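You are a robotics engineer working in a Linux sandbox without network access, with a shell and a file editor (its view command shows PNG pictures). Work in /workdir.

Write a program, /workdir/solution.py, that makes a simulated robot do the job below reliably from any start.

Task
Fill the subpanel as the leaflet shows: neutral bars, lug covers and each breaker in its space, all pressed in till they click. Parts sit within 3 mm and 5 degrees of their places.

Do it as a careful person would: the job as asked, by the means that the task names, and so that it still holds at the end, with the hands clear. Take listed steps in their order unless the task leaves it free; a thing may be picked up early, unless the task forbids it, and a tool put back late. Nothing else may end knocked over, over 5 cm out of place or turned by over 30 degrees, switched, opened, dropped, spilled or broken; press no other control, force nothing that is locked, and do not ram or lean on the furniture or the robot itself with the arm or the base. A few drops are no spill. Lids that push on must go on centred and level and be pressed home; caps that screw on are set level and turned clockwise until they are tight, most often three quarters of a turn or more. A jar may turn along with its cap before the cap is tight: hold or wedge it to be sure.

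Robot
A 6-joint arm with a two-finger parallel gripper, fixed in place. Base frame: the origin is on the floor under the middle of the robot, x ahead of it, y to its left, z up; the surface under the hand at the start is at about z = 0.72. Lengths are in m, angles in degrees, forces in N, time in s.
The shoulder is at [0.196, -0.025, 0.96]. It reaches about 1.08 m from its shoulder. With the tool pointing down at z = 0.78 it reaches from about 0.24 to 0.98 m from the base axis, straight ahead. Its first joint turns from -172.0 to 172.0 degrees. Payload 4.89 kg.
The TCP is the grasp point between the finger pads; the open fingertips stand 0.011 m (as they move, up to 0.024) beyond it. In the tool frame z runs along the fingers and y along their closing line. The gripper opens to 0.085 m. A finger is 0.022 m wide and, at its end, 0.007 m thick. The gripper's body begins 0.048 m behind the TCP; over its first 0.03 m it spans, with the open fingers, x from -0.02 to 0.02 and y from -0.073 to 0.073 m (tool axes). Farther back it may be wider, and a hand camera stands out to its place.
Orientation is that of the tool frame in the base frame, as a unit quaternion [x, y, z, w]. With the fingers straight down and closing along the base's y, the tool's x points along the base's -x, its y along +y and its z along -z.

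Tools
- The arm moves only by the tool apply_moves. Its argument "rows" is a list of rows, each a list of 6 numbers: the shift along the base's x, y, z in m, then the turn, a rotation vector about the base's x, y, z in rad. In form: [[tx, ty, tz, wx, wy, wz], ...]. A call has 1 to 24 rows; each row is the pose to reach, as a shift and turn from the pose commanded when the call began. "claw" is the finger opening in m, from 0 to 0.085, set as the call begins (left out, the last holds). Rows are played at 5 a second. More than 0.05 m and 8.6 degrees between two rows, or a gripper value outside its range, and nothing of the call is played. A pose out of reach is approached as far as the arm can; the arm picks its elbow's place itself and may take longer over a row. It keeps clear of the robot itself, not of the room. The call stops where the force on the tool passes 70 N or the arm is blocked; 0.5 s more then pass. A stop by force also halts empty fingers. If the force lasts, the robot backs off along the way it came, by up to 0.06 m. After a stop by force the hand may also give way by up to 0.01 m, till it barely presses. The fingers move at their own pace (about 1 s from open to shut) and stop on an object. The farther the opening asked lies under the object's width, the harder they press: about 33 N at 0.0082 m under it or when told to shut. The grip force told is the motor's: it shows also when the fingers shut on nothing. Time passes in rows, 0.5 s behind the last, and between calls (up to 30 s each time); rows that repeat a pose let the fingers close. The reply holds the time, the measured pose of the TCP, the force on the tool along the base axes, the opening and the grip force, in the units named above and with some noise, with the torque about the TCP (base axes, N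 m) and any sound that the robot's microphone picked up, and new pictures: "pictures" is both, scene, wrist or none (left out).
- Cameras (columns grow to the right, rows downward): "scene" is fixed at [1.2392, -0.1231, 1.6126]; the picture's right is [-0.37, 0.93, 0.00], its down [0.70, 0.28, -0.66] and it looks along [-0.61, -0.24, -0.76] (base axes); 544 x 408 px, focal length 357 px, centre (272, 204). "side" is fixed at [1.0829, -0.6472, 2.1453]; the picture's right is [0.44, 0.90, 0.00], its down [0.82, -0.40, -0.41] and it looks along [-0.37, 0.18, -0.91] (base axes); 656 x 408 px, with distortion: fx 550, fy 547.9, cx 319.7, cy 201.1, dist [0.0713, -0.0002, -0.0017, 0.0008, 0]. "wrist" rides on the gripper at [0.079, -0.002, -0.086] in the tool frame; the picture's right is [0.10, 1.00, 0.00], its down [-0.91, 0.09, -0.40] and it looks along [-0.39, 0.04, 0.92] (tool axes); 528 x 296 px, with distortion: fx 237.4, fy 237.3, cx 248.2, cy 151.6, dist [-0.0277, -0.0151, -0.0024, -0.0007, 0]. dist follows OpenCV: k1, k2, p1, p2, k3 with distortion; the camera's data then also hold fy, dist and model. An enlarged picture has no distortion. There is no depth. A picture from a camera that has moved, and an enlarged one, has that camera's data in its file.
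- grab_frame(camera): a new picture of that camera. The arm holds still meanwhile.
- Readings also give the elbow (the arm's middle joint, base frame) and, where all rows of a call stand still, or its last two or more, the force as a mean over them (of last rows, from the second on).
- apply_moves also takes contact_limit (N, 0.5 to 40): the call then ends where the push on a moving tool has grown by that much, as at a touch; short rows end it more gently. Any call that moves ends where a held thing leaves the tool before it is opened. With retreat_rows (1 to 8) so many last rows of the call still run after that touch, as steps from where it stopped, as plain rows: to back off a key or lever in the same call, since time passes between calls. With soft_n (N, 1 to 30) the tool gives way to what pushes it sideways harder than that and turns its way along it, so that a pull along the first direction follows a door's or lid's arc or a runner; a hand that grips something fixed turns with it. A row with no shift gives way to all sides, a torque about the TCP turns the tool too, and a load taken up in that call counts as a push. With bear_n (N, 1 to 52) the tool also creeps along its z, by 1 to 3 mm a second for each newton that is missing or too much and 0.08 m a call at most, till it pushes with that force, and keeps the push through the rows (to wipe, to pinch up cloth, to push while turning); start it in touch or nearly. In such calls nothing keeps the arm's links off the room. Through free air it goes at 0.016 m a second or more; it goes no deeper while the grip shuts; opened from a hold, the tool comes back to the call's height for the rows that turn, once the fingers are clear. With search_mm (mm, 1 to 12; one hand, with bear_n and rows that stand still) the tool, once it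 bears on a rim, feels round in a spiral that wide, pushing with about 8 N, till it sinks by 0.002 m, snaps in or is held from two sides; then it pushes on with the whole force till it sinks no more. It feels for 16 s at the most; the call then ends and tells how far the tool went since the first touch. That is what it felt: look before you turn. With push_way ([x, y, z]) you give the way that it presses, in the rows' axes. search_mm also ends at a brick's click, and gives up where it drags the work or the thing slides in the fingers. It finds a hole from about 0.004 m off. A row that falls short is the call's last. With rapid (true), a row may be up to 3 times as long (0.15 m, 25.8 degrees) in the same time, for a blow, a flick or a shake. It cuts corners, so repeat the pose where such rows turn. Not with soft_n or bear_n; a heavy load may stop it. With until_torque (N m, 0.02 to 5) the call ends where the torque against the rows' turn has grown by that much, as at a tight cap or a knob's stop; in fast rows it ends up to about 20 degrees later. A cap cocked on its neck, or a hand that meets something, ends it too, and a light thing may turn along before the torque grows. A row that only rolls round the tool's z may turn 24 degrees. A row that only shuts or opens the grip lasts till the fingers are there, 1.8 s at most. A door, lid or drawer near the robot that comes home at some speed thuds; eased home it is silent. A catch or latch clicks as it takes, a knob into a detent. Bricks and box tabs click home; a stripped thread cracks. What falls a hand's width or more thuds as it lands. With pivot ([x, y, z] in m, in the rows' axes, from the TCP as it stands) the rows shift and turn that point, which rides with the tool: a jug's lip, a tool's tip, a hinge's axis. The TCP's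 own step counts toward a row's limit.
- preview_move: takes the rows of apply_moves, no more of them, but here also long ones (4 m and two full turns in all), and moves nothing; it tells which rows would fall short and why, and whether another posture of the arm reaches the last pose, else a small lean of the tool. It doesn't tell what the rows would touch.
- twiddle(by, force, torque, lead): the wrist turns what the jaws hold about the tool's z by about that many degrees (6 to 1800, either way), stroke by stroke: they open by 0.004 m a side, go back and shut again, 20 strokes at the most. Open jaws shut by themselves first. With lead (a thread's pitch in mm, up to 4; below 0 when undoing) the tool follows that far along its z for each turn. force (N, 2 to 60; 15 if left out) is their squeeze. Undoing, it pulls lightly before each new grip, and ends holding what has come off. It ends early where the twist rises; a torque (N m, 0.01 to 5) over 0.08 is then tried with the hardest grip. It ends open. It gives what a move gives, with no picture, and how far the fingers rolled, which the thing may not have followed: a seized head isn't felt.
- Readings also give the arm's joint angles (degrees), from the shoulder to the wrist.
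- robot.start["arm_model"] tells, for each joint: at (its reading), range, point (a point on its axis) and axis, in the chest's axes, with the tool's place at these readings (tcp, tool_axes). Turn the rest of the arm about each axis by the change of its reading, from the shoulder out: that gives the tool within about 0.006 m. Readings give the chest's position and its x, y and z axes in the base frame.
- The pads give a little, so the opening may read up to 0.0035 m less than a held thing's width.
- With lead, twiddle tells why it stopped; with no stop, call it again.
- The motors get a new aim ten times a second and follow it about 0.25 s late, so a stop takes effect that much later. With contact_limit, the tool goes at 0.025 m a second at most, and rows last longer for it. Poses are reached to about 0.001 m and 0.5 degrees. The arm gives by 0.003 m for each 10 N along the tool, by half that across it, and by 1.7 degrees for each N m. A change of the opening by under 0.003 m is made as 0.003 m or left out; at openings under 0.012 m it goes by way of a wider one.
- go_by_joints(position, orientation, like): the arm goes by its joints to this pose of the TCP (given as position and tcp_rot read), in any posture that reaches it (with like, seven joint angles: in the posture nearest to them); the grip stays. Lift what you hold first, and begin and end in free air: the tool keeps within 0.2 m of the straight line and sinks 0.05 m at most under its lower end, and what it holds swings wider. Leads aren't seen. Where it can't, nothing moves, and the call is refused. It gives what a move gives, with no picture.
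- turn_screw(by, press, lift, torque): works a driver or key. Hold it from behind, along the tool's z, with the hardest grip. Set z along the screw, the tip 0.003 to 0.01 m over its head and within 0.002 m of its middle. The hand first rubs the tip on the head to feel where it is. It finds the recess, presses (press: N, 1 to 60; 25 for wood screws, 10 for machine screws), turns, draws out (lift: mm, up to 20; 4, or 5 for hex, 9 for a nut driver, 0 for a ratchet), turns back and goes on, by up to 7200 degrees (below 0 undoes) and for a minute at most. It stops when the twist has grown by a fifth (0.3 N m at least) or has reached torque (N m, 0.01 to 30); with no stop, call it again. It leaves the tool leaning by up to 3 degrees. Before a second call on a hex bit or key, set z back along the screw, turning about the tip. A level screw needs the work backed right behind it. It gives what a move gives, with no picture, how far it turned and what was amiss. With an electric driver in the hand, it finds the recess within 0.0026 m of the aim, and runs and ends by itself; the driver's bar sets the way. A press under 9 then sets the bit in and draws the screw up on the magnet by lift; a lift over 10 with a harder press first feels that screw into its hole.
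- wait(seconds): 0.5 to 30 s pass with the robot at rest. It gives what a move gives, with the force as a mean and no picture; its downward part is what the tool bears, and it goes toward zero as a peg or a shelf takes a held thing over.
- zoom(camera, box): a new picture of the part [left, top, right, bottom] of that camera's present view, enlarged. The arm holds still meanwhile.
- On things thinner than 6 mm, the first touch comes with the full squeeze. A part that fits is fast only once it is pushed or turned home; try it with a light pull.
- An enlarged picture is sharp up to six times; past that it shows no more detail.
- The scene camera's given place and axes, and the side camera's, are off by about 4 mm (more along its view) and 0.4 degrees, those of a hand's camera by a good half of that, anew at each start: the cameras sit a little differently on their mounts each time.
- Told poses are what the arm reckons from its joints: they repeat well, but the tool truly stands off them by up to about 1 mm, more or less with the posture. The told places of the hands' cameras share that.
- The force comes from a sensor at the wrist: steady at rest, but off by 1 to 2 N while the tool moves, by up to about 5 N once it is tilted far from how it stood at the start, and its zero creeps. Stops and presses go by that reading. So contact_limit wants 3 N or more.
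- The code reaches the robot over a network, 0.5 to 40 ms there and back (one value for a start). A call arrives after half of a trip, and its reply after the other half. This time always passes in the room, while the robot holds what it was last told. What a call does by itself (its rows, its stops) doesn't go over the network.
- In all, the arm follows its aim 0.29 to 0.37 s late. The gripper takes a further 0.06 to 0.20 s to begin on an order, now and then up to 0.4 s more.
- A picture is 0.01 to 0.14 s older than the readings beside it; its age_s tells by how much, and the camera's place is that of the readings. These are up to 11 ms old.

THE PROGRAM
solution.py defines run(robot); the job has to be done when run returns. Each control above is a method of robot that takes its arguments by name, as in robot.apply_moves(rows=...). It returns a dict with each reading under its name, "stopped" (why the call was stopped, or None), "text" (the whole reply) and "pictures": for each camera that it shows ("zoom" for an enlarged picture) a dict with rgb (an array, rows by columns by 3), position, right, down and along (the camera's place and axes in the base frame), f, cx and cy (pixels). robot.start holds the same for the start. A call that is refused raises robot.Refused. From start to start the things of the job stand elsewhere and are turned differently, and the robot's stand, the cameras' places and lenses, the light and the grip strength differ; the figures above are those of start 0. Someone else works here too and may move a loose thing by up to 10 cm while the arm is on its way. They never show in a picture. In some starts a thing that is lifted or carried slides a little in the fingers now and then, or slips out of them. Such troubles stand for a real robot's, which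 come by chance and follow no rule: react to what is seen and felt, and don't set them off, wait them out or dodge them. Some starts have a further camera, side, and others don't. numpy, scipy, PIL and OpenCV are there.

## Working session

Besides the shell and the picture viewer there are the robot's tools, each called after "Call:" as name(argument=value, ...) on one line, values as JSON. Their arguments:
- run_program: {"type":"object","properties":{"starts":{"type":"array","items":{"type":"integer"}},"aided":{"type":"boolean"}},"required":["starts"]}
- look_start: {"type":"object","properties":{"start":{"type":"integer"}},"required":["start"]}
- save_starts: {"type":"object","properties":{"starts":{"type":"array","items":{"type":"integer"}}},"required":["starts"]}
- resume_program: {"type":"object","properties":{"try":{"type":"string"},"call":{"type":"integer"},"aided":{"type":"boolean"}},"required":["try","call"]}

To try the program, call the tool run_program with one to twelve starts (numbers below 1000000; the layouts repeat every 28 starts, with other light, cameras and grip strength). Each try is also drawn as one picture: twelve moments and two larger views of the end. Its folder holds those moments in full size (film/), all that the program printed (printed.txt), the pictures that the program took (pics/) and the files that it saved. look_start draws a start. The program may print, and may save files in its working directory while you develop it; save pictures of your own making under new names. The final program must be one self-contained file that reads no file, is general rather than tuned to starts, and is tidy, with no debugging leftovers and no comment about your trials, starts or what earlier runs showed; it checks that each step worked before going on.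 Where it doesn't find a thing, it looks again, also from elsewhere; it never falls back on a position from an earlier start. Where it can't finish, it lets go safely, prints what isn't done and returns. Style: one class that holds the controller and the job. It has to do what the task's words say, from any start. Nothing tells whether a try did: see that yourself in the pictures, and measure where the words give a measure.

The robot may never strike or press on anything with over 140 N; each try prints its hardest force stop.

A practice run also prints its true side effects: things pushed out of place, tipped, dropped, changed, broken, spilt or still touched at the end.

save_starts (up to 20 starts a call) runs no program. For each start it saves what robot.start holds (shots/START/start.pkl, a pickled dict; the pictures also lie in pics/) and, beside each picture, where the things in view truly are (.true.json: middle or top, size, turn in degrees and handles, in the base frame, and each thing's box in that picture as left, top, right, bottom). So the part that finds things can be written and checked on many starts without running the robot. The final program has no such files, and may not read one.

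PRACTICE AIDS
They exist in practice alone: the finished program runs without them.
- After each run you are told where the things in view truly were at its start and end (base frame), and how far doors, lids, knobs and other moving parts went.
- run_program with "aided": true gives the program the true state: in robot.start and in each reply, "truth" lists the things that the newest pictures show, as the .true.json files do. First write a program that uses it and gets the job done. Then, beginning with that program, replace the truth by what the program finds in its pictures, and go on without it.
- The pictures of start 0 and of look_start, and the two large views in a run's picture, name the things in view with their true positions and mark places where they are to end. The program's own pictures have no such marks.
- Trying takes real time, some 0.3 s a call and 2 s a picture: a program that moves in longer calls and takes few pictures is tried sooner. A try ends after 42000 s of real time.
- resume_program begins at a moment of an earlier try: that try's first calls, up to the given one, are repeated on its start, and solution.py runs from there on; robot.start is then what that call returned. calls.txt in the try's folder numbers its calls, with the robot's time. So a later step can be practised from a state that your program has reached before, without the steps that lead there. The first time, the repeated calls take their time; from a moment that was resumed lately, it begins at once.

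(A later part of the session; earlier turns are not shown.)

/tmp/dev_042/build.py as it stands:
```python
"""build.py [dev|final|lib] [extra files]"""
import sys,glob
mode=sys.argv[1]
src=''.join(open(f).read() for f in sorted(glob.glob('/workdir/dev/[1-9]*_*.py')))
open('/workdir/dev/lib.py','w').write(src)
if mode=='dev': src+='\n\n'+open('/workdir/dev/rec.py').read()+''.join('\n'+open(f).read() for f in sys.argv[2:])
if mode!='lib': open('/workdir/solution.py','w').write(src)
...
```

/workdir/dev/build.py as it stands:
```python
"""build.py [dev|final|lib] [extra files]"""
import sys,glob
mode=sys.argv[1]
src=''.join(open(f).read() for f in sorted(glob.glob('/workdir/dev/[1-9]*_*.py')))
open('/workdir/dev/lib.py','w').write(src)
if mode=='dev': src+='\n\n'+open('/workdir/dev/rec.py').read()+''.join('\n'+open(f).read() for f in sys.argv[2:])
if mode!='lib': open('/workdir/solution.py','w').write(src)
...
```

Call:
run_program(starts=[1068,1075,1076,1077,1078,1079,1080,1081,1082,1083])

```text
start 1068: the program crashed; ended at 123 s after 72 calls; force stops 0; side effects: none; picture: runs/041_start1068/film.png
truly, at the start (base frame, m): neutral bar middle [0.309, -0.478, 0.737], turned 125.0 degrees; neutral bar middle [0.687, -0.025, 0.74], turned -167.0 degrees; yellow lug cover middle [0.197, -0.567, 0.742], turned -11.0 degrees; yellow lug cover middle [0.612, 0.009, 0.73], turned -130.0 degrees; orange double breaker middle [0.408, -0.536, 0.764], turned -129.0 degrees; red breaker middle [0.327, -0.637, 0.764], turned 51.0 degrees; red breaker middle [0.271, -0.578, 0.743], turned 178.0 degrees; white breaker middle [0.416, -0.739, 0.743], turned -129.0 degrees; blue breaker middle [0.464, -0.641, 0.764], turned -129.0 degrees; blue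 breaker middle [0.501, -0.595, 0.764], turned 51.0 degrees; red breaker middle [0.798, -0.051, 0.764], turned -129.0 degrees; blue breaker middle [0.799, -0.165, 0.764], turned 133.0 degrees; white breaker middle [0.835, -0.006, 0.764], turned -129.0 degrees; red breaker middle [0.904, -0.093, 0.764], turned -129.0 degrees; blue breaker middle [0.868, -0.139, 0.764], turned -129.0 degrees; green double breaker middle [0.715, -0.078, 0.756], turned -39.0 degrees
truly, at the end (base frame, m): neutral bar middle [0.309, -0.478, 0.737], turned 125.0 degrees; neutral bar middle [0.687, -0.025, 0.74], turned -167.0 degrees; yellow lug cover middle [0.197, -0.567, 0.742], turned -11.0 degrees; yellow lug cover middle [0.612, 0.009, 0.73], turned -130.0 degrees; orange double breaker middle [0.408, -0.536, 0.764], turned -129.0 degrees; red breaker middle [0.327, -0.637, 0.764], turned 51.0 degrees; red breaker middle [0.271, -0.578, 0.743], turned -178.0 degrees; white breaker middle [0.416, -0.739, 0.743], turned -129.0 degrees; blue breaker middle [0.464, -0.641, 0.764], turned -129.0 degrees; blue breaker middle [0.501, -0.595, 0.764], turned 51.0 degrees; red breaker middle [0.798, -0.051, 0.764], turned -129.0 degrees; blue breaker middle [0.799, -0.165, 0.764], turned 133.0 degrees; white breaker middle [0.835, -0.006, 0.764], turned -129.0 degrees; red breaker middle [0.904, -0.093, 0.764], turned -129.0 degrees; blue breaker middle [0.868, -0.139, 0.764], turned -129.0 degrees; green double breaker middle [0.715, -0.078, 0.756], turned -38.0 degrees
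Traceback (most recent call last):
  File "solution.py", line 2199, in run
    for item in Job(robot).work():
                ~~~~~~~~~~~~~~~^^
  File "solution.py", line 2185, in work
    if not any(self.attempt(step) for _ in range(3)):
           ~~~^^^^^^^^^^^^^^^^^^^^^^^^^^^^^^^^^^^^^^
  File "solution.py", line 2185, in <genexpr>
    if not any(self.attempt(step) for _ in range(3)):
               ~~~~~~~~~~~~^^^^^^
  File "solution.py", line 2136, in attempt
    step(*arguments)
    ~~~~^^^^^^^^^^^^
  File "solution.py", line 1634, in search_everywhere
    self.survey()
    ~~~~~~~~~~~^^
  File "solution.py", line 1620, in survey
    self.take_stock(views, (sorted((side * 0.2, side * 0.59)), (-0.21, 0.33)), barred)
    ~~~~~~~~~~~~~~~^^^^^^^^^^^^^^^^^^^^^^^^^^^^^^^^^^^^^^^^^^^^^^^^^^^^^^^^^^^^^^^^^^^
  File "solution.py", line 1599, in take_stock
    rough = guesses(shapes, views, self.palette, self.panel, region, self.things(), bodies, barred)
  File "solution.py", line 789, in guesses
    edges, paints = sweep(views, palette, base, axes, known, bodies[1:])
                    ~~~~~^^^^^^^^^^^^^^^^^^^^^^^^^^^^^^^^^^^^^^^^^^^^^^^
TypeError: sweep() takes 4 positional arguments but 6 were given

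start 1075: the program crashed; ended at 125 s after 65 calls; force stops 0; side effects: none; picture: runs/041_start1075/film.png
truly, at the start (base frame, m): neutral bar middle [0.133, -0.604, 0.735], turned -82.0 degrees; neutral bar middle [0.524, -0.213, 0.732], turned -161.0 degrees; yellow lug cover middle [0.072, -0.673, 0.737], turned 118.0 degrees; yellow lug cover middle [0.574, -0.162, 0.737], turned -22.0 degrees; orange double breaker middle [0.23, -0.666, 0.759], turned -137.0 degrees; red breaker middle [0.229, -0.814, 0.759], turned 43.0 degrees; red breaker middle [0.73, -0.342, 0.759], turned -137.0 degrees; white breaker middle [0.312, -0.735, 0.759], turned 43.0 degrees; blue breaker middle [0.18, -0.713, 0.759], turned 43.0 degrees; blue breaker middle [0.138, -0.752, 0.759], turned -137.0 degrees; red breaker middle [0.271, -0.774, 0.759], turned 43.0 degrees; blue breaker middle [0.716, -0.208, 0.759], turned 42.0 degrees; white breaker middle [0.772, -0.303, 0.759], turned -137.0 degrees; red breaker middle [0.688, -0.381, 0.759], turned 43.0 degrees; blue breaker middle [0.674, -0.248, 0.759], turned -137.0 degrees; green double breaker middle [0.624, -0.295, 0.759], turned -137.0 degrees
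truly, at the end (base frame, m): neutral bar middle [0.133, -0.604, 0.735], turned -82.0 degrees; neutral bar middle [0.524, -0.213, 0.732], turned -161.0 degrees; yellow lug cover middle [0.072, -0.673, 0.737], turned 118.0 degrees; yellow lug cover middle [0.574, -0.162, 0.737], turned -22.0 degrees; orange double breaker middle [0.23, -0.666, 0.759], turned -137.0 degrees; red breaker middle [0.229, -0.814, 0.759], turned 43.0 degrees; red breaker middle [0.73, -0.342, 0.759], turned -137.0 degrees; white breaker middle [0.312, -0.735, 0.759], turned 43.0 degrees; blue breaker middle [0.18, -0.713, 0.759], turned 43.0 degrees; blue breaker middle [0.138, -0.752, 0.759], turned -137.0 degrees; red breaker middle [0.271, -0.774, 0.759], turned 43.0 degrees; blue breaker middle [0.716, -0.208, 0.759], turned 42.0 degrees; white breaker middle [0.772, -0.303, 0.759], turned -137.0 degrees; red breaker middle [0.688, -0.381, 0.759], turned 43.0 degrees; blue breaker middle [0.674, -0.248, 0.759], turned -137.0 degrees; green double breaker middle [0.624, -0.295, 0.759], turned -137.0 degrees
Traceback (most recent call last):
  File "solution.py", line 2199, in run
    for item in Job(robot).work():
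                ~~~~~~~~~~~~~~~^^
  File "solution.py", line 2185, in work
    if not any(self.attempt(step) for _ in range(3)):
           ~~~^^^^^^^^^^^^^^^^^^^^^^^^^^^^^^^^^^^^^^
  File "solution.py", line 2185, in <genexpr>
    if not any(self.attempt(step) for _ in range(3)):
               ~~~~~~~~~~~~^^^^^^
  File "solution.py", line 2136, in attempt
    step(*arguments)
    ~~~~^^^^^^^^^^^^
  File "solution.py", line 1634, in search_everywhere
    self.survey()
    ~~~~~~~~~~~^^
  File "solution.py", line 1620, in survey
    self.take_stock(views, (sorted((side * 0.2, side * 0.59)), (-0.21, 0.33)), barred)
    ~~~~~~~~~~~~~~~^^^^^^^^^^^^^^^^^^^^^^^^^^^^^^^^^^^^^^^^^^^^^^^^^^^^^^^^^^^^^^^^^^^
  File "solution.py", line 1599, in take_stock
    rough = guesses(shapes, views, self.palette, self.panel, region, self.things(), bodies, barred)
  File "solution.py", line 789, in guesses
    edges, paints = sweep(views, palette, base, axes, known, bodies[1:])
                    ~~~~~^^^^^^^^^^^^^^^^^^^^^^^^^^^^^^^^^^^^^^^^^^^^^^^
TypeError: sweep() takes 4 positional arguments but 6 were given

start 1076: the program crashed; ended at 123 s after 70 calls; force stops 0; side effects: none; picture: runs/041_start1076/film.png
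truly, at the start (base frame, m): neutral bar middle [0.212, -0.665, 0.752], turned -176.0 degrees; neutral bar middle [0.645, -0.269, 0.752], turned 118.0 degrees; yellow lug cover middle [0.142, -0.725, 0.755], turned -142.0 degrees; yellow lug cover middle [0.576, -0.217, 0.742], turned 80.0 degrees; orange double breaker middle [0.283, -0.731, 0.777], turned -139.0 degrees; red breaker middle [0.856, -0.38, 0.777], turned -139.0 degrees; red breaker middle [0.767, -0.457, 0.777], turned -139.0 degrees; white breaker middle [0.228, -0.918, 0.756], turned -134.0 degrees; blue breaker middle [0.32, -0.845, 0.777], turned -139.0 degrees; blue breaker middle [0.185, -0.817, 0.777], turned -139.0 degrees; red breaker middle [0.812, -0.419, 0.777], turned -139.0 degrees; blue breaker middle [0.229, -0.778, 0.777], turned -139.0 degrees; white breaker middle [0.365, -0.806, 0.777], turned -139.0 degrees; red breaker middle [0.753, -0.155, 0.753], turned 41.0 degrees; blue breaker middle [0.758, -0.319, 0.777], turned -139.0 degrees; green double breaker middle [0.704, -0.366, 0.777], turned -139.0 degrees
truly, at the end (base frame, m): neutral bar middle [0.212, -0.665, 0.752], turned -176.0 degrees; neutral bar middle [0.645, -0.269, 0.752], turned 118.0 degrees; yellow lug cover middle [0.142, -0.725, 0.755], turned -142.0 degrees; yellow lug cover middle [0.576, -0.217, 0.742], turned 80.0 degrees; orange double breaker middle [0.283, -0.731, 0.777], turned -139.0 degrees; red breaker middle [0.856, -0.38, 0.777], turned -139.0 degrees; red breaker middle [0.767, -0.457, 0.777], turned -139.0 degrees; white breaker middle [0.228, -0.918, 0.756], turned -134.0 degrees; blue breaker middle [0.32, -0.845, 0.777], turned -139.0 degrees; blue breaker middle [0.185, -0.817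, 0.777], turned -139.0 degrees; red breaker middle [0.812, -0.419, 0.777], turned -139.0 degrees; blue breaker middle [0.229, -0.778, 0.777], turned -139.0 degrees; white breaker middle [0.365, -0.806, 0.777], turned -139.0 degrees; red breaker middle [0.753, -0.155, 0.753], turned 41.0 degrees; blue breaker middle [0.758, -0.319, 0.777], turned -139.0 degrees; green double breaker middle [0.704, -0.366, 0.777], turned -139.0 degrees
Traceback (most recent call last):
  File "solution.py", line 2199, in run
    for item in Job(robot).work():
                ~~~~~~~~~~~~~~~^^
  File "solution.py", line 2185, in work
    if not any(self.attempt(step) for _ in range(3)):
           ~~~^^^^^^^^^^^^^^^^^^^^^^^^^^^^^^^^^^^^^^
  File "solution.py", line 2185, in <genexpr>
    if not any(self.attempt(step) for _ in range(3)):
               ~~~~~~~~~~~~^^^^^^
  File "solution.py", line 2136, in attempt
    step(*arguments)
    ~~~~^^^^^^^^^^^^
  File "solution.py", line 1634, in search_everywhere
    self.survey()
    ~~~~~~~~~~~^^
  File "solution.py", line 1620, in survey
    self.take_stock(views, (sorted((side * 0.2, side * 0.59)), (-0.21, 0.33)), barred)
    ~~~~~~~~~~~~~~~^^^^^^^^^^^^^^^^^^^^^^^^^^^^^^^^^^^^^^^^^^^^^^^^^^^^^^^^^^^^^^^^^^^
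  File "solution.py", line 1599, in take_stock
    rough = guesses(shapes, views, self.palette, self.panel, region, self.things(), bodies, barred)
  File "solution.py", line 789, in guesses
    edges, paints = sweep(views, palette, base, axes, known, bodies[1:])
                    ~~~~~^^^^^^^^^^^^^^^^^^^^^^^^^^^^^^^^^^^^^^^^^^^^^^^
TypeError: sweep() takes 4 positional arguments but 6 were given

start 1077: the program crashed; ended at 121 s after 70 calls; force stops 0; side effects: none; picture: runs/041_start1077/film.png
truly, at the start (base frame, m): neutral bar middle [0.229, -0.588, 0.734], turned -55.0 degrees; neutral bar middle [0.6, -0.13, 0.734], turned -21.0 degrees; yellow lug cover middle [0.186, -0.676, 0.736], turned 55.0 degrees; yellow lug cover middle [0.506, -0.071, 0.722], turned -37.0 degrees; orange double breaker middle [0.671, -0.2, 0.758], turned -130.0 degrees; red breaker middle [0.426, -0.678, 0.758], turned -129.0 degrees; red breaker middle [0.292, -0.675, 0.758], turned -129.0 degrees; white breaker middle [0.324, -0.83, 0.733], turned -129.0 degrees; blue breaker middle [0.782, -0.231, 0.758], turned -129.0 degrees; blue breaker middle [0.134, -0.651, 0.737], turned -152.0 degrees; red breaker middle [0.713, -0.146, 0.758], turned -129.0 degrees; blue breaker middle [0.738, -0.269, 0.758], turned -128.0 degrees; white breaker middle [0.818, -0.186, 0.758], turned -129.0 degrees; red breaker middle [0.687, -0.012, 0.737], turned 48.0 degrees; blue breaker middle [0.391, -0.723, 0.758], turned -129.0 degrees; green double breaker middle [0.335, -0.621, 0.758], turned 51.0 degrees
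truly, at the end (base frame, m): neutral bar middle [0.229, -0.588, 0.734], turned -55.0 degrees; neutral bar middle [0.6, -0.13, 0.734], turned -21.0 degrees; yellow lug cover middle [0.186, -0.676, 0.736], turned 55.0 degrees; yellow lug cover middle [0.506, -0.071, 0.722], turned -37.0 degrees; orange double breaker middle [0.671, -0.2, 0.758], turned -130.0 degrees; red breaker middle [0.426, -0.678, 0.758], turned -129.0 degrees; red breaker middle [0.292, -0.675, 0.758], turned -129.0 degrees; white breaker middle [0.324, -0.83, 0.733], turned -129.0 degrees; blue breaker middle [0.782, -0.231, 0.758], turned -129.0 degrees; blue breaker middle [0.134, -0.651, 0.737], turned -154.0 degrees; red breaker middle [0.713, -0.146, 0.758], turned -129.0 degrees; blue breaker middle [0.738, -0.269, 0.758], turned -128.0 degrees; white breaker middle [0.818, -0.186, 0.758], turned -129.0 degrees; red breaker middle [0.687, -0.012, 0.737], turned 52.0 degrees; blue breaker middle [0.391, -0.723, 0.758], turned -129.0 degrees; green double breaker middle [0.335, -0.621, 0.758], turned 51.0 degrees
Traceback (most recent call last):
  File "solution.py", line 2199, in run
    for item in Job(robot).work():
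                ~~~~~~~~~~~~~~~^^
  File "solution.py", line 2185, in work
    if not any(self.attempt(step) for _ in range(3)):
           ~~~^^^^^^^^^^^^^^^^^^^^^^^^^^^^^^^^^^^^^^
  File "solution.py", line 2185, in <genexpr>
    if not any(self.attempt(step) for _ in range(3)):
               ~~~~~~~~~~~~^^^^^^
  File "solution.py", line 2136, in attempt
    step(*arguments)
    ~~~~^^^^^^^^^^^^
  File "solution.py", line 1634, in search_everywhere
    self.survey()
    ~~~~~~~~~~~^^
  File "solution.py", line 1620, in survey
    self.take_stock(views, (sorted((side * 0.2, side * 0.59)), (-0.21, 0.33)), barred)
    ~~~~~~~~~~~~~~~^^^^^^^^^^^^^^^^^^^^^^^^^^^^^^^^^^^^^^^^^^^^^^^^^^^^^^^^^^^^^^^^^^^
  File "solution.py", line 1599, in take_stock
    rough = guesses(shapes, views, self.palette, self.panel, region, self.things(), bodies, barred)
  File "solution.py", line 789, in guesses
    edges, paints = sweep(views, palette, base, axes, known, bodies[1:])
                    ~~~~~^^^^^^^^^^^^^^^^^^^^^^^^^^^^^^^^^^^^^^^^^^^^^^^
TypeError: sweep() takes 4 positional arguments but 6 were given

start 1078: the program crashed; ended at 123 s after 72 calls; force stops 0; side effects: none; picture: runs/041_start1078/film.png
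truly, at the start (base frame, m): neutral bar middle [0.187, -0.657, 0.745], turned -120.0 degrees; neutral bar middle [0.678, -0.299, 0.748], turned -135.0 degrees; yellow lug cover middle [0.119, -0.717, 0.75], turned 162.0 degrees; yellow lug cover middle [0.637, -0.291, 0.75], turned 76.0 degrees; orange double breaker middle [0.304, -0.737, 0.771], turned -142.0 degrees; red breaker middle [0.377, -0.811, 0.771], turned -142.0 degrees; red breaker middle [0.68, -0.347, 0.771], turned -41.0 degrees; white breaker middle [0.207, -0.812, 0.771], turned 38.0 degrees; blue breaker middle [0.334, -0.845, 0.771], turned -142.0 degrees; blue breaker middle [0.817, -0.468, 0.771], turned -142.0 degrees; red breaker middle [0.29, -0.88, 0.771], turned 38.0 degrees; blue breaker middle [0.251, -0.778, 0.771], turned 38.0 degrees; white breaker middle [0.754, -0.178, 0.745], turned 40.0 degrees; red breaker middle [0.815, -0.337, 0.771], turned -142.0 degrees; blue breaker middle [0.773, -0.502, 0.771], turned 38.0 degrees; green double breaker middle [0.718, -0.413, 0.771], turned -142.0 degrees
truly, at the end (base frame, m): neutral bar middle [0.187, -0.657, 0.745], turned -120.0 degrees; neutral bar middle [0.678, -0.299, 0.748], turned -135.0 degrees; yellow lug cover middle [0.119, -0.717, 0.75], turned 162.0 degrees; yellow lug cover middle [0.637, -0.291, 0.75], turned 76.0 degrees; orange double breaker middle [0.304, -0.737, 0.771], turned -142.0 degrees; red breaker middle [0.377, -0.811, 0.771], turned -142.0 degrees; red breaker middle [0.68, -0.347, 0.771], turned -41.0 degrees; white breaker middle [0.207, -0.812, 0.771], turned 38.0 degrees; blue breaker middle [0.334, -0.845, 0.771], turned -142.0 degrees; blue breaker middle [0.817, -0.468, 0.771], turned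 -142.0 degrees; red breaker middle [0.29, -0.88, 0.771], turned 38.0 degrees; blue breaker middle [0.251, -0.778, 0.771], turned 38.0 degrees; white breaker middle [0.754, -0.178, 0.745], turned 40.0 degrees; red breaker middle [0.815, -0.337, 0.771], turned -142.0 degrees; blue breaker middle [0.773, -0.502, 0.771], turned 38.0 degrees; green double breaker middle [0.718, -0.413, 0.771], turned -142.0 degrees
Traceback (most recent call last):
  File "solution.py", line 2199, in run
    for item in Job(robot).work():
                ~~~~~~~~~~~~~~~^^
  File "solution.py", line 2185, in work
    if not any(self.attempt(step) for _ in range(3)):
           ~~~^^^^^^^^^^^^^^^^^^^^^^^^^^^^^^^^^^^^^^
  File "solution.py", line 2185, in <genexpr>
    if not any(self.attempt(step) for _ in range(3)):
               ~~~~~~~~~~~~^^^^^^
  File "solution.py", line 2136, in attempt
    step(*arguments)
    ~~~~^^^^^^^^^^^^
  File "solution.py", line 1634, in search_everywhere
    self.survey()
    ~~~~~~~~~~~^^
  File "solution.py", line 1620, in survey
    self.take_stock(views, (sorted((side * 0.2, side * 0.59)), (-0.21, 0.33)), barred)
    ~~~~~~~~~~~~~~~^^^^^^^^^^^^^^^^^^^^^^^^^^^^^^^^^^^^^^^^^^^^^^^^^^^^^^^^^^^^^^^^^^^
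  File "solution.py", line 1599, in take_stock
    rough = guesses(shapes, views, self.palette, self.panel, region, self.things(), bodies, barred)
  File "solution.py", line 789, in guesses
    edges, paints = sweep(views, palette, base, axes, known, bodies[1:])
                    ~~~~~^^^^^^^^^^^^^^^^^^^^^^^^^^^^^^^^^^^^^^^^^^^^^^^
TypeError: sweep() takes 4 positional arguments but 6 were given

start 1079: the program crashed; ended at 123 s after 69 calls; force stops 0; side effects: none; picture: runs/041_start1079/film.png
truly, at the start (base frame, m): neutral bar middle [0.232, -0.551, 0.747], turned 15.0 degrees; neutral bar middle [0.637, -0.143, 0.747], turned 135.0 degrees; yellow lug cover middle [0.163, -0.631, 0.75], turned -152.0 degrees; yellow lug cover middle [0.589, -0.15, 0.75], turned 152.0 degrees; orange double breaker middle [0.334, -0.604, 0.771], turned -134.0 degrees; red breaker middle [0.458, -0.709, 0.751], turned -51.0 degrees; red breaker middle [0.287, -0.653, 0.771], turned -134.0 degrees; white breaker middle [0.324, -0.805, 0.751], turned -125.0 degrees; blue breaker middle [0.38, -0.71, 0.771], turned -132.0 degrees; blue breaker middle [0.247, -0.694, 0.771], turned -134.0 degrees; red breaker middle [0.815, -0.258, 0.771], turned -134.0 degrees; blue breaker middle [0.775, -0.299, 0.771], turned -134.0 degrees; white breaker middle [0.825, -0.36, 0.743], turned -44.0 degrees; red breaker middle [0.794, -0.126, 0.771], turned -134.0 degrees; blue breaker middle [0.754, -0.167, 0.771], turned -134.0 degrees; green double breaker middle [0.707, -0.216, 0.771], turned -134.0 degrees
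truly, at the end (base frame, m): neutral bar middle [0.232, -0.551, 0.747], turned 15.0 degrees; neutral bar middle [0.637, -0.143, 0.747], turned 135.0 degrees; yellow lug cover middle [0.163, -0.631, 0.75], turned -152.0 degrees; yellow lug cover middle [0.589, -0.15, 0.75], turned 152.0 degrees; orange double breaker middle [0.334, -0.604, 0.771], turned -134.0 degrees; red breaker middle [0.458, -0.709, 0.751], turned -51.0 degrees; red breaker middle [0.287, -0.653, 0.771], turned -134.0 degrees; white breaker middle [0.324, -0.805, 0.751], turned -127.0 degrees; blue breaker middle [0.38, -0.71, 0.771], turned -132.0 degrees; blue breaker middle [0.247, -0.694, 0.771], turned -134.0 degrees; red breaker middle [0.815, -0.258, 0.771], turned -134.0 degrees; blue breaker middle [0.775, -0.299, 0.771], turned -134.0 degrees; white breaker middle [0.825, -0.36, 0.743], turned -44.0 degrees; red breaker middle [0.794, -0.126, 0.771], turned -134.0 degrees; blue breaker middle [0.754, -0.167, 0.771], turned -134.0 degrees; green double breaker middle [0.707, -0.216, 0.771], turned -134.0 degrees
Traceback (most recent call last):
  File "solution.py", line 2199, in run
    for item in Job(robot).work():
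                ~~~~~~~~~~~~~~~^^
  File "solution.py", line 2185, in work
    if not any(self.attempt(step) for _ in range(3)):
           ~~~^^^^^^^^^^^^^^^^^^^^^^^^^^^^^^^^^^^^^^
  File "solution.py", line 2185, in <genexpr>
    if not any(self.attempt(step) for _ in range(3)):
               ~~~~~~~~~~~~^^^^^^
  File "solution.py", line 2136, in attempt
    step(*arguments)
    ~~~~^^^^^^^^^^^^
  File "solution.py", line 1634, in search_everywhere
    self.survey()
    ~~~~~~~~~~~^^
  File "solution.py", line 1620, in survey
    self.take_stock(views, (sorted((side * 0.2, side * 0.59)), (-0.21, 0.33)), barred)
    ~~~~~~~~~~~~~~~^^^^^^^^^^^^^^^^^^^^^^^^^^^^^^^^^^^^^^^^^^^^^^^^^^^^^^^^^^^^^^^^^^^
  File "solution.py", line 1599, in take_stock
    rough = guesses(shapes, views, self.palette, self.panel, region, self.things(), bodies, barred)
  File "solution.py", line 789, in guesses
    edges, paints = sweep(views, palette, base, axes, known, bodies[1:])
                    ~~~~~^^^^^^^^^^^^^^^^^^^^^^^^^^^^^^^^^^^^^^^^^^^^^^^
TypeError: sweep() takes 4 positional arguments but 6 were given

start 1080: the program crashed; ended at 122 s after 71 calls; force stops 0; side effects: none; picture: runs/041_start1080/film.png
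truly, at the start (base frame, m): neutral bar middle [0.283, -0.607, 0.736], turned 80.0 degrees; neutral bar middle [0.711, -0.267, 0.733], turned 84.0 degrees; yellow lug cover middle [0.169, -0.681, 0.738], turned -33.0 degrees; yellow lug cover middle [0.731, -0.188, 0.738], turned -65.0 degrees; orange double breaker middle [0.759, -0.355, 0.759], turned 40.0 degrees; red breaker middle [0.901, -0.371, 0.759], turned 40.0 degrees; red breaker middle [0.816, -0.442, 0.759], turned 40.0 degrees; white breaker middle [0.349, -0.835, 0.759], turned -140.0 degrees; blue breaker middle [0.275, -0.882, 0.732], turned -140.0 degrees; blue breaker middle [0.203, -0.732, 0.739], turned -140.0 degrees; red breaker middle [0.859, -0.406, 0.759], turned -140.0 degrees; blue breaker middle [0.852, -0.276, 0.759], turned -140.0 degrees; white breaker middle [0.81, -0.312, 0.759], turned -140.0 degrees; red breaker middle [0.307, -0.735, 0.759], turned 40.0 degrees; blue breaker middle [0.434, -0.763, 0.759], turned 40.0 degrees; green double breaker middle [0.358, -0.692, 0.759], turned 40.0 degrees
truly, at the end (base frame, m): neutral bar middle [0.283, -0.607, 0.736], turned 80.0 degrees; neutral bar middle [0.711, -0.267, 0.733], turned 84.0 degrees; yellow lug cover middle [0.169, -0.681, 0.738], turned -33.0 degrees; yellow lug cover middle [0.731, -0.188, 0.738], turned -65.0 degrees; orange double breaker middle [0.759, -0.355, 0.759], turned 40.0 degrees; red breaker middle [0.901, -0.371, 0.759], turned 40.0 degrees; red breaker middle [0.816, -0.442, 0.759], turned 40.0 degrees; white breaker middle [0.349, -0.835, 0.759], turned -140.0 degrees; blue breaker middle [0.275, -0.882, 0.732], turned -140.0 degrees; blue breaker middle [0.203, -0.732, 0.739], turned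 -140.0 degrees; red breaker middle [0.859, -0.406, 0.759], turned -140.0 degrees; blue breaker middle [0.852, -0.276, 0.759], turned -140.0 degrees; white breaker middle [0.81, -0.312, 0.759], turned -140.0 degrees; red breaker middle [0.307, -0.735, 0.759], turned 40.0 degrees; blue breaker middle [0.434, -0.763, 0.759], turned 40.0 degrees; green double breaker middle [0.358, -0.692, 0.759], turned 40.0 degrees
Traceback (most recent call last):
  File "solution.py", line 2199, in run
    for item in Job(robot).work():
                ~~~~~~~~~~~~~~~^^
  File "solution.py", line 2185, in work
    if not any(self.attempt(step) for _ in range(3)):
           ~~~^^^^^^^^^^^^^^^^^^^^^^^^^^^^^^^^^^^^^^
  File "solution.py", line 2185, in <genexpr>
    if not any(self.attempt(step) for _ in range(3)):
               ~~~~~~~~~~~~^^^^^^
  File "solution.py", line 2136, in attempt
    step(*arguments)
    ~~~~^^^^^^^^^^^^
  File "solution.py", line 1634, in search_everywhere
    self.survey()
    ~~~~~~~~~~~^^
  File "solution.py", line 1620, in survey
    self.take_stock(views, (sorted((side * 0.2, side * 0.59)), (-0.21, 0.33)), barred)
    ~~~~~~~~~~~~~~~^^^^^^^^^^^^^^^^^^^^^^^^^^^^^^^^^^^^^^^^^^^^^^^^^^^^^^^^^^^^^^^^^^^
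  File "solution.py", line 1599, in take_stock
    rough = guesses(shapes, views, self.palette, self.panel, region, self.things(), bodies, barred)
  File "solution.py", line 789, in guesses
    edges, paints = sweep(views, palette, base, axes, known, bodies[1:])
                    ~~~~~^^^^^^^^^^^^^^^^^^^^^^^^^^^^^^^^^^^^^^^^^^^^^^^
TypeError: sweep() takes 4 positional arguments but 6 were given

start 1081: the program crashed; ended at 122 s after 68 calls; force stops 0; side effects: none; picture: runs/041_start1081/film.png
truly, at the start (base frame, m): neutral bar middle [0.329, -0.574, 0.736], turned -101.0 degrees; neutral bar middle [0.723, -0.168, 0.736], turned -49.0 degrees; yellow lug cover middle [0.254, -0.692, 0.741], turned 20.0 degrees; yellow lug cover middle [0.792, -0.076, 0.741], turned -161.0 degrees; orange double breaker middle [0.789, -0.244, 0.763], turned -131.0 degrees; red breaker middle [0.9, -0.282, 0.763], turned 49.0 degrees; red breaker middle [0.862, -0.325, 0.763], turned -133.0 degrees; white breaker middle [0.423, -0.85, 0.742], turned -118.0 degrees; blue breaker middle [0.517, -0.715, 0.763], turned 49.0 degrees; blue breaker middle [0.479, -0.758, 0.763], turned -133.0 degrees; red breaker middle [0.344, -0.748, 0.763], turned 49.0 degrees; blue breaker middle [0.352, -0.631, 0.763], turned -50.0 degrees; white breaker middle [0.938, -0.238, 0.763], turned -131.0 degrees; red breaker middle [0.79, -0.024, 0.741], turned 49.0 degrees; blue breaker middle [0.835, -0.192, 0.763], turned -131.0 degrees; green double breaker middle [0.428, -0.652, 0.763], turned -131.0 degrees
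truly, at the end (base frame, m): neutral bar middle [0.329, -0.574, 0.736], turned -101.0 degrees; neutral bar middle [0.723, -0.168, 0.736], turned -49.0 degrees; yellow lug cover middle [0.254, -0.692, 0.741], turned 20.0 degrees; yellow lug cover middle [0.792, -0.076, 0.741], turned -161.0 degrees; orange double breaker middle [0.789, -0.244, 0.763], turned -131.0 degrees; red breaker middle [0.9, -0.282, 0.763], turned 49.0 degrees; red breaker middle [0.862, -0.325, 0.763], turned -133.0 degrees; white breaker middle [0.423, -0.85, 0.742], turned -118.0 degrees; blue breaker middle [0.517, -0.715, 0.763], turned 49.0 degrees; blue breaker middle [0.479, -0.758, 0.763], turned -133.0 degrees; red breaker middle [0.344, -0.748, 0.763], turned 49.0 degrees; blue breaker middle [0.352, -0.631, 0.763], turned -50.0 degrees; white breaker middle [0.938, -0.238, 0.763], turned -131.0 degrees; red breaker middle [0.79, -0.024, 0.741], turned 49.0 degrees; blue breaker middle [0.835, -0.192, 0.763], turned -131.0 degrees; green double breaker middle [0.428, -0.652, 0.763], turned -131.0 degrees
Traceback (most recent call last):
  File "solution.py", line 2199, in run
    for item in Job(robot).work():
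                ~~~~~~~~~~~~~~~^^
  File "solution.py", line 2185, in work
    if not any(self.attempt(step) for _ in range(3)):
           ~~~^^^^^^^^^^^^^^^^^^^^^^^^^^^^^^^^^^^^^^
  File "solution.py", line 2185, in <genexpr>
    if not any(self.attempt(step) for _ in range(3)):
               ~~~~~~~~~~~~^^^^^^
  File "solution.py", line 2136, in attempt
    step(*arguments)
    ~~~~^^^^^^^^^^^^
  File "solution.py", line 1634, in search_everywhere
    self.survey()
    ~~~~~~~~~~~^^
  File "solution.py", line 1620, in survey
    self.take_stock(views, (sorted((side * 0.2, side * 0.59)), (-0.21, 0.33)), barred)
    ~~~~~~~~~~~~~~~^^^^^^^^^^^^^^^^^^^^^^^^^^^^^^^^^^^^^^^^^^^^^^^^^^^^^^^^^^^^^^^^^^^
  File "solution.py", line 1599, in take_stock
    rough = guesses(shapes, views, self.palette, self.panel, region, self.things(), bodies, barred)
  File "solution.py", line 789, in guesses
    edges, paints = sweep(views, palette, base, axes, known, bodies[1:])
                    ~~~~~^^^^^^^^^^^^^^^^^^^^^^^^^^^^^^^^^^^^^^^^^^^^^^^
TypeError: sweep() takes 4 positional arguments but 6 were given

start 1082: the program crashed; ended at 122 s after 68 calls; force stops 0; side effects: none; picture: runs/041_start1082/film.png
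truly, at the start (base frame, m): neutral bar middle [0.212, -0.658, 0.736], turned -142.0 degrees; neutral bar middle [0.657, -0.153, 0.738], turned -61.0 degrees; yellow lug cover middle [0.158, -0.646, 0.741], turned -80.0 degrees; yellow lug cover middle [0.694, -0.086, 0.741], turned -20.0 degrees; orange double breaker middle [0.713, -0.256, 0.763], turned 44.0 degrees; red breaker middle [0.78, -0.342, 0.763], turned -136.0 degrees; red breaker middle [0.366, -0.748, 0.763], turned -136.0 degrees; white breaker middle [0.231, -0.728, 0.763], turned 44.0 degrees; blue breaker middle [0.324, -0.788, 0.763], turned -136.0 degrees; blue breaker middle [0.273, -0.687, 0.763], turned 44.0 degrees; red breaker middle [0.821, -0.301, 0.763], turned -136.0 degrees; blue breaker middle [0.804, -0.167, 0.763], turned 44.0 degrees; white breaker middle [0.407, -0.707, 0.763], turned 44.0 degrees; red breaker middle [0.862, -0.261, 0.763], turned -136.0 degrees; blue breaker middle [0.763, -0.207, 0.763], turned -136.0 degrees; green double breaker middle [0.322, -0.639, 0.763], turned 44.0 degrees
truly, at the end (base frame, m): neutral bar middle [0.212, -0.658, 0.736], turned -142.0 degrees; neutral bar middle [0.657, -0.153, 0.738], turned -61.0 degrees; yellow lug cover middle [0.158, -0.646, 0.741], turned -80.0 degrees; yellow lug cover middle [0.694, -0.086, 0.741], turned -20.0 degrees; orange double breaker middle [0.713, -0.256, 0.763], turned 44.0 degrees; red breaker middle [0.78, -0.342, 0.763], turned -136.0 degrees; red breaker middle [0.366, -0.748, 0.763], turned -136.0 degrees; white breaker middle [0.231, -0.728, 0.763], turned 44.0 degrees; blue breaker middle [0.324, -0.788, 0.763], turned -136.0 degrees; blue breaker middle [0.273, -0.687, 0.763],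 turned 44.0 degrees; red breaker middle [0.821, -0.301, 0.763], turned -136.0 degrees; blue breaker middle [0.804, -0.167, 0.763], turned 44.0 degrees; white breaker middle [0.407, -0.707, 0.763], turned 44.0 degrees; red breaker middle [0.862, -0.261, 0.763], turned -136.0 degrees; blue breaker middle [0.763, -0.207, 0.763], turned -136.0 degrees; green double breaker middle [0.322, -0.639, 0.763], turned 44.0 degrees
Traceback (most recent call last):
  File "solution.py", line 2199, in run
    for item in Job(robot).work():
                ~~~~~~~~~~~~~~~^^
  File "solution.py", line 2185, in work
    if not any(self.attempt(step) for _ in range(3)):
           ~~~^^^^^^^^^^^^^^^^^^^^^^^^^^^^^^^^^^^^^^
  File "solution.py", line 2185, in <genexpr>
    if not any(self.attempt(step) for _ in range(3)):
               ~~~~~~~~~~~~^^^^^^
  File "solution.py", line 2136, in attempt
    step(*arguments)
    ~~~~^^^^^^^^^^^^
  File "solution.py", line 1634, in search_everywhere
    self.survey()
    ~~~~~~~~~~~^^
  File "solution.py", line 1620, in survey
    self.take_stock(views, (sorted((side * 0.2, side * 0.59)), (-0.21, 0.33)), barred)
    ~~~~~~~~~~~~~~~^^^^^^^^^^^^^^^^^^^^^^^^^^^^^^^^^^^^^^^^^^^^^^^^^^^^^^^^^^^^^^^^^^^
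  File "solution.py", line 1599, in take_stock
    rough = guesses(shapes, views, self.palette, self.panel, region, self.things(), bodies, barred)
  File "solution.py", line 789, in guesses
    edges, paints = sweep(views, palette, base, axes, known, bodies[1:])
                    ~~~~~^^^^^^^^^^^^^^^^^^^^^^^^^^^^^^^^^^^^^^^^^^^^^^^
TypeError: sweep() takes 4 positional arguments but 6 were given

start 1083: the program crashed; ended at 121 s after 66 calls; force stops 0; side effects: none; picture: runs/041_start1083/film.png
truly, at the start (base frame, m): neutral bar middle [0.161, -0.678, 0.749], turned -168.0 degrees; neutral bar middle [0.641, -0.252, 0.752], turned -49.0 degrees; yellow lug cover middle [0.082, -0.705, 0.754], turned -49.0 degrees; yellow lug cover middle [0.736, -0.126, 0.74], turned 119.0 degrees; orange double breaker middle [0.688, -0.356, 0.776], turned -141.0 degrees; red breaker middle [0.348, -0.769, 0.776], turned -141.0 degrees; red breaker middle [0.304, -0.805, 0.776], turned 39.0 degrees; white breaker middle [0.741, -0.312, 0.776], turned 39.0 degrees; blue breaker middle [0.218, -0.738, 0.776], turned 39.0 degrees; blue breaker middle [0.745, -0.446, 0.776], turned 39.0 degrees; red breaker middle [0.789, -0.41, 0.776], turned 40.0 degrees; blue breaker middle [0.785, -0.276, 0.776], turned -141.0 degrees; white breaker middle [0.174, -0.774, 0.776], turned 39.0 degrees; red breaker middle [0.834, -0.374, 0.776], turned -141.0 degrees; blue breaker middle [0.259, -0.841, 0.776], turned 39.0 degrees; green double breaker middle [0.271, -0.695, 0.776], turned -141.0 degrees
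truly, at the end (base frame, m): neutral bar middle [0.161, -0.678, 0.749], turned -168.0 degrees; neutral bar middle [0.641, -0.252, 0.752], turned -49.0 degrees; yellow lug cover middle [0.082, -0.705, 0.754], turned -49.0 degrees; yellow lug cover middle [0.736, -0.126, 0.74], turned 119.0 degrees; orange double breaker middle [0.688, -0.356, 0.776], turned -141.0 degrees; red breaker middle [0.348, -0.769, 0.776], turned -141.0 degrees; red breaker middle [0.304, -0.805, 0.776], turned 39.0 degrees; white breaker middle [0.741, -0.312, 0.776], turned 39.0 degrees; blue breaker middle [0.218, -0.738, 0.776], turned 39.0 degrees; blue breaker middle [0.745, -0.446, 0.776], turned 39.0 degrees; red breaker middle [0.789, -0.41, 0.776], turned 40.0 degrees; blue breaker middle [0.785, -0.276, 0.776], turned -141.0 degrees; white breaker middle [0.174, -0.774, 0.776], turned 39.0 degrees; red breaker middle [0.834, -0.374, 0.776], turned -141.0 degrees; blue breaker middle [0.259, -0.841, 0.776], turned 39.0 degrees; green double breaker middle [0.271, -0.695, 0.776], turned -141.0 degrees
Traceback (most recent call last):
  File "solution.py", line 2199, in run
    for item in Job(robot).work():
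                ~~~~~~~~~~~~~~~^^
  File "solution.py", line 2185, in work
    if not any(self.attempt(step) for _ in range(3)):
           ~~~^^^^^^^^^^^^^^^^^^^^^^^^^^^^^^^^^^^^^^
  File "solution.py", line 2185, in <genexpr>
    if not any(self.attempt(step) for _ in range(3)):
               ~~~~~~~~~~~~^^^^^^
  File "solution.py", line 2136, in attempt
    step(*arguments)
    ~~~~^^^^^^^^^^^^
  File "solution.py", line 1634, in search_everywhere
    self.survey()
    ~~~~~~~~~~~^^
  File "solution.py", line 1620, in survey
    self.take_stock(views, (sorted((side * 0.2, side * 0.59)), (-0.21, 0.33)), barred)
    ~~~~~~~~~~~~~~~^^^^^^^^^^^^^^^^^^^^^^^^^^^^^^^^^^^^^^^^^^^^^^^^^^^^^^^^^^^^^^^^^^^
  File "solution.py", line 1599, in take_stock
    rough = guesses(shapes, views, self.palette, self.panel, region, self.things(), bodies, barred)
  File "solution.py", line 789, in guesses
    edges, paints = sweep(views, palette, base, axes, known, bodies[1:])
                    ~~~~~^^^^^^^^^^^^^^^^^^^^^^^^^^^^^^^^^^^^^^^^^^^^^^^
TypeError: sweep() takes 4 positional arguments but 6 were given
```

```bash
cd /workdir && grep -n -w -E "blend|paths|level_glide" dev/[0-9]*.py | cut -c1-100; sed -i 's/def sweep(a, b/def blend(a, b/; s/return sweep(a, b/return blend(a, b/; s/"""A sweep in which/"""A straight way on which/' dev/5_arm.py && cat >> dev/build.py <<'E'
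import ast,collections
tree=ast.parse(open('/workdir/dev/lib.py').read())
for body in [tree.body]+[n.body for n in tree.body if isinstance(n,ast.ClassDef)]:
    names=[n.name for n in body if isinstance(n,(ast.FunctionDef,ast.ClassDef))]
    names+=[y.id for n in body if isinstance(n,ast.Assign) for x in n.targets for y in ast.walk(x) if isinstance(y,ast.Name)]
    twice=[n for n,c in collections.Counter(names).items() if c>1]
    assert not twice,twice
E
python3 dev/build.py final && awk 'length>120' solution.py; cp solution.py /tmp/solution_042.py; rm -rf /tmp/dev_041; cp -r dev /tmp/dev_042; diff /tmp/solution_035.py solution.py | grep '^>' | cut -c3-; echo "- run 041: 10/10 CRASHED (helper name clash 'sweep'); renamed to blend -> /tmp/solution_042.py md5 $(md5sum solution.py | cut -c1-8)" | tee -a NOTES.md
```

```text
dev/5_arm.py:162:def level_glide(arm, a, b):
dev/7_job.py:149:    def paths(self, start, goal, solids, laden):
dev/7_job.py:151:        plans = [(level_glide, (0,), (0, 0.015, 0.03))] if laden else []
dev/7_job.py:161:        for path in self.paths(start, goal, solids, laden=len(load) > 1):
import functools
def blend(a, b, axes, ends):
    """Poses on the straight way from a, which is left out, to b, as the angles about the axes change evenly."""
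    count = 1 + int(max(length(motion(a, b)[:3]) / 0.02, abs(ends[1] - ends[0]).sum() / 4))
    turns = map(turn, axes, np.linspace(*ends, count + 1)[1:].T)
    return frame(functools.reduce(np.matmul, turns) @ DOWN, np.linspace(a[:3, 3], b[:3, 3], count + 1)[1:])


    """A straight way on which the wrist's joints turn evenly."""
    return blend(a, b, (Z, Y, X, Z), np.column_stack([pan, lift + bend - nod, 90 - lean, -roll]))


def level_glide(arm, a, b):
    """A straight way on which the jaws stay as level as at its ends, so that a part that slips falls straight down."""
    rotations = np.concatenate([a[None], glide(arm, a, b)])[:, :3, :3] @ DOWN
    angles = np.unwrap(Rotation.from_matrix(rotations).as_euler("ZXY"), axis=0)
    return blend(a, b, (Z, X, Y), np.degrees(angles[[0, -1]]))
    def detours(self, start, goal, solids, insets, rises):
        """Lists of poses, drawn in and raised by so much, by way of which the hand may get from one pose to another."""
        for inset, rise, bow in itertools.product(insets, rises, (None, 0.0, 0.06, -0.06)):
            pulls = inset + np.arange(0, 0.13, 0.01)
    def paths(self, start, goal, solids, laden):
        """The ways to try from one pose to another: the lowest first and, with a part, those with level jaws."""
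        plans = [(level_glide, (0,), (0, 0.015, 0.03))] if laden else []
        for manner, insets, rises in plans + [(glide, (0, 0.07, 0.15), (0, 0.02, 0.04, 0.07, 0.1, 0.14, 0.2))]:
            for keys in self.detours(start, goal, solids, insets, rises):
                yield np.concatenate([manner(self.arm, a, b) for a, b in zip([start] + keys, keys + [goal])])

        for path in self.paths(start, goal, solids, laden=len(load) > 1):
- run 041: 10/10 CRASHED (helper name clash 'sweep'); renamed to blend -> /tmp/solution_042.py md5 9458c347
```

Call:
run_program(starts=[1068])

```text
start 1068: the program ran to its end; ended at 1418 s after 780 calls; force stops 0; side effects: none; picture: runs/042_start1068/film.png
truly, at the start (base frame, m): neutral bar middle [0.309, -0.478, 0.737], turned 125.0 degrees; neutral bar middle [0.687, -0.025, 0.74], turned -167.0 degrees; yellow lug cover middle [0.197, -0.567, 0.742], turned -11.0 degrees; yellow lug cover middle [0.612, 0.009, 0.73], turned -130.0 degrees; orange double breaker middle [0.408, -0.536, 0.764], turned -129.0 degrees; red breaker middle [0.327, -0.637, 0.764], turned 51.0 degrees; red breaker middle [0.271, -0.578, 0.743], turned 178.0 degrees; white breaker middle [0.416, -0.739, 0.743], turned -129.0 degrees; blue breaker middle [0.464, -0.641, 0.764], turned -129.0 degrees; blue breaker middle [0.501, -0.595, 0.764], turned 51.0 degrees; red breaker middle [0.798, -0.051, 0.764], turned -129.0 degrees; blue breaker middle [0.799, -0.165, 0.764], turned 133.0 degrees; white breaker middle [0.835, -0.006, 0.764], turned -129.0 degrees; red breaker middle [0.904, -0.093, 0.764], turned -129.0 degrees; blue breaker middle [0.868, -0.139, 0.764], turned -129.0 degrees; green double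 breaker middle [0.715, -0.078, 0.756], turned -39.0 degrees
truly, at the end (base frame, m): neutral bar middle [0.596, -0.446, 0.783], turned 51.0 degrees; neutral bar middle [0.706, -0.309, 0.783], turned -129.0 degrees; yellow lug cover middle [0.429, -0.374, 0.781], turned -39.0 degrees; yellow lug cover middle [0.474, -0.317, 0.781], turned -129.0 degrees; orange double breaker middle [0.488, -0.437, 0.786], turned 51.0 degrees; red breaker middle [0.511, -0.408, 0.786], turned 52.0 degrees; red breaker middle [0.635, -0.254, 0.786], turned 51.0 degrees; white breaker middle [0.62, -0.274, 0.787], turned 51.0 degrees; blue breaker middle [0.651, -0.235, 0.786], turned 52.0 degrees; blue breaker middle [0.558, -0.351, 0.786], turned 51.0 degrees; red breaker middle [0.527, -0.389, 0.786], turned 51.0 degrees; blue breaker middle [0.573, -0.331, 0.786], turned 51.0 degrees; white breaker middle [0.542, -0.37, 0.787], turned 51.0 degrees; red breaker middle [0.589, -0.312, 0.786], turned 51.0 degrees; blue breaker middle [0.604, -0.292, 0.786], turned 51.0 degrees; green double breaker middle [0.674, -0.205, 0.786], turned 51.0 degrees
Trying again: stopped in row 5: the held thing left the tool; the commanded pose is now the measured one
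Trying again: stopped in row 11: the held thing left the tool; the commanded pose is now the measured one
Trying again: stopped in row 5: the held thing left the tool; the commanded pose is now the measured one
Trying again: stopped in row 10: the held thing left the tool; the commanded pose is now the measured one
```

```bash
cd /workdir && md5sum solution.py
```

```text
9458c34760d4d7ac5cadf3cad9c32023  solution.py
```

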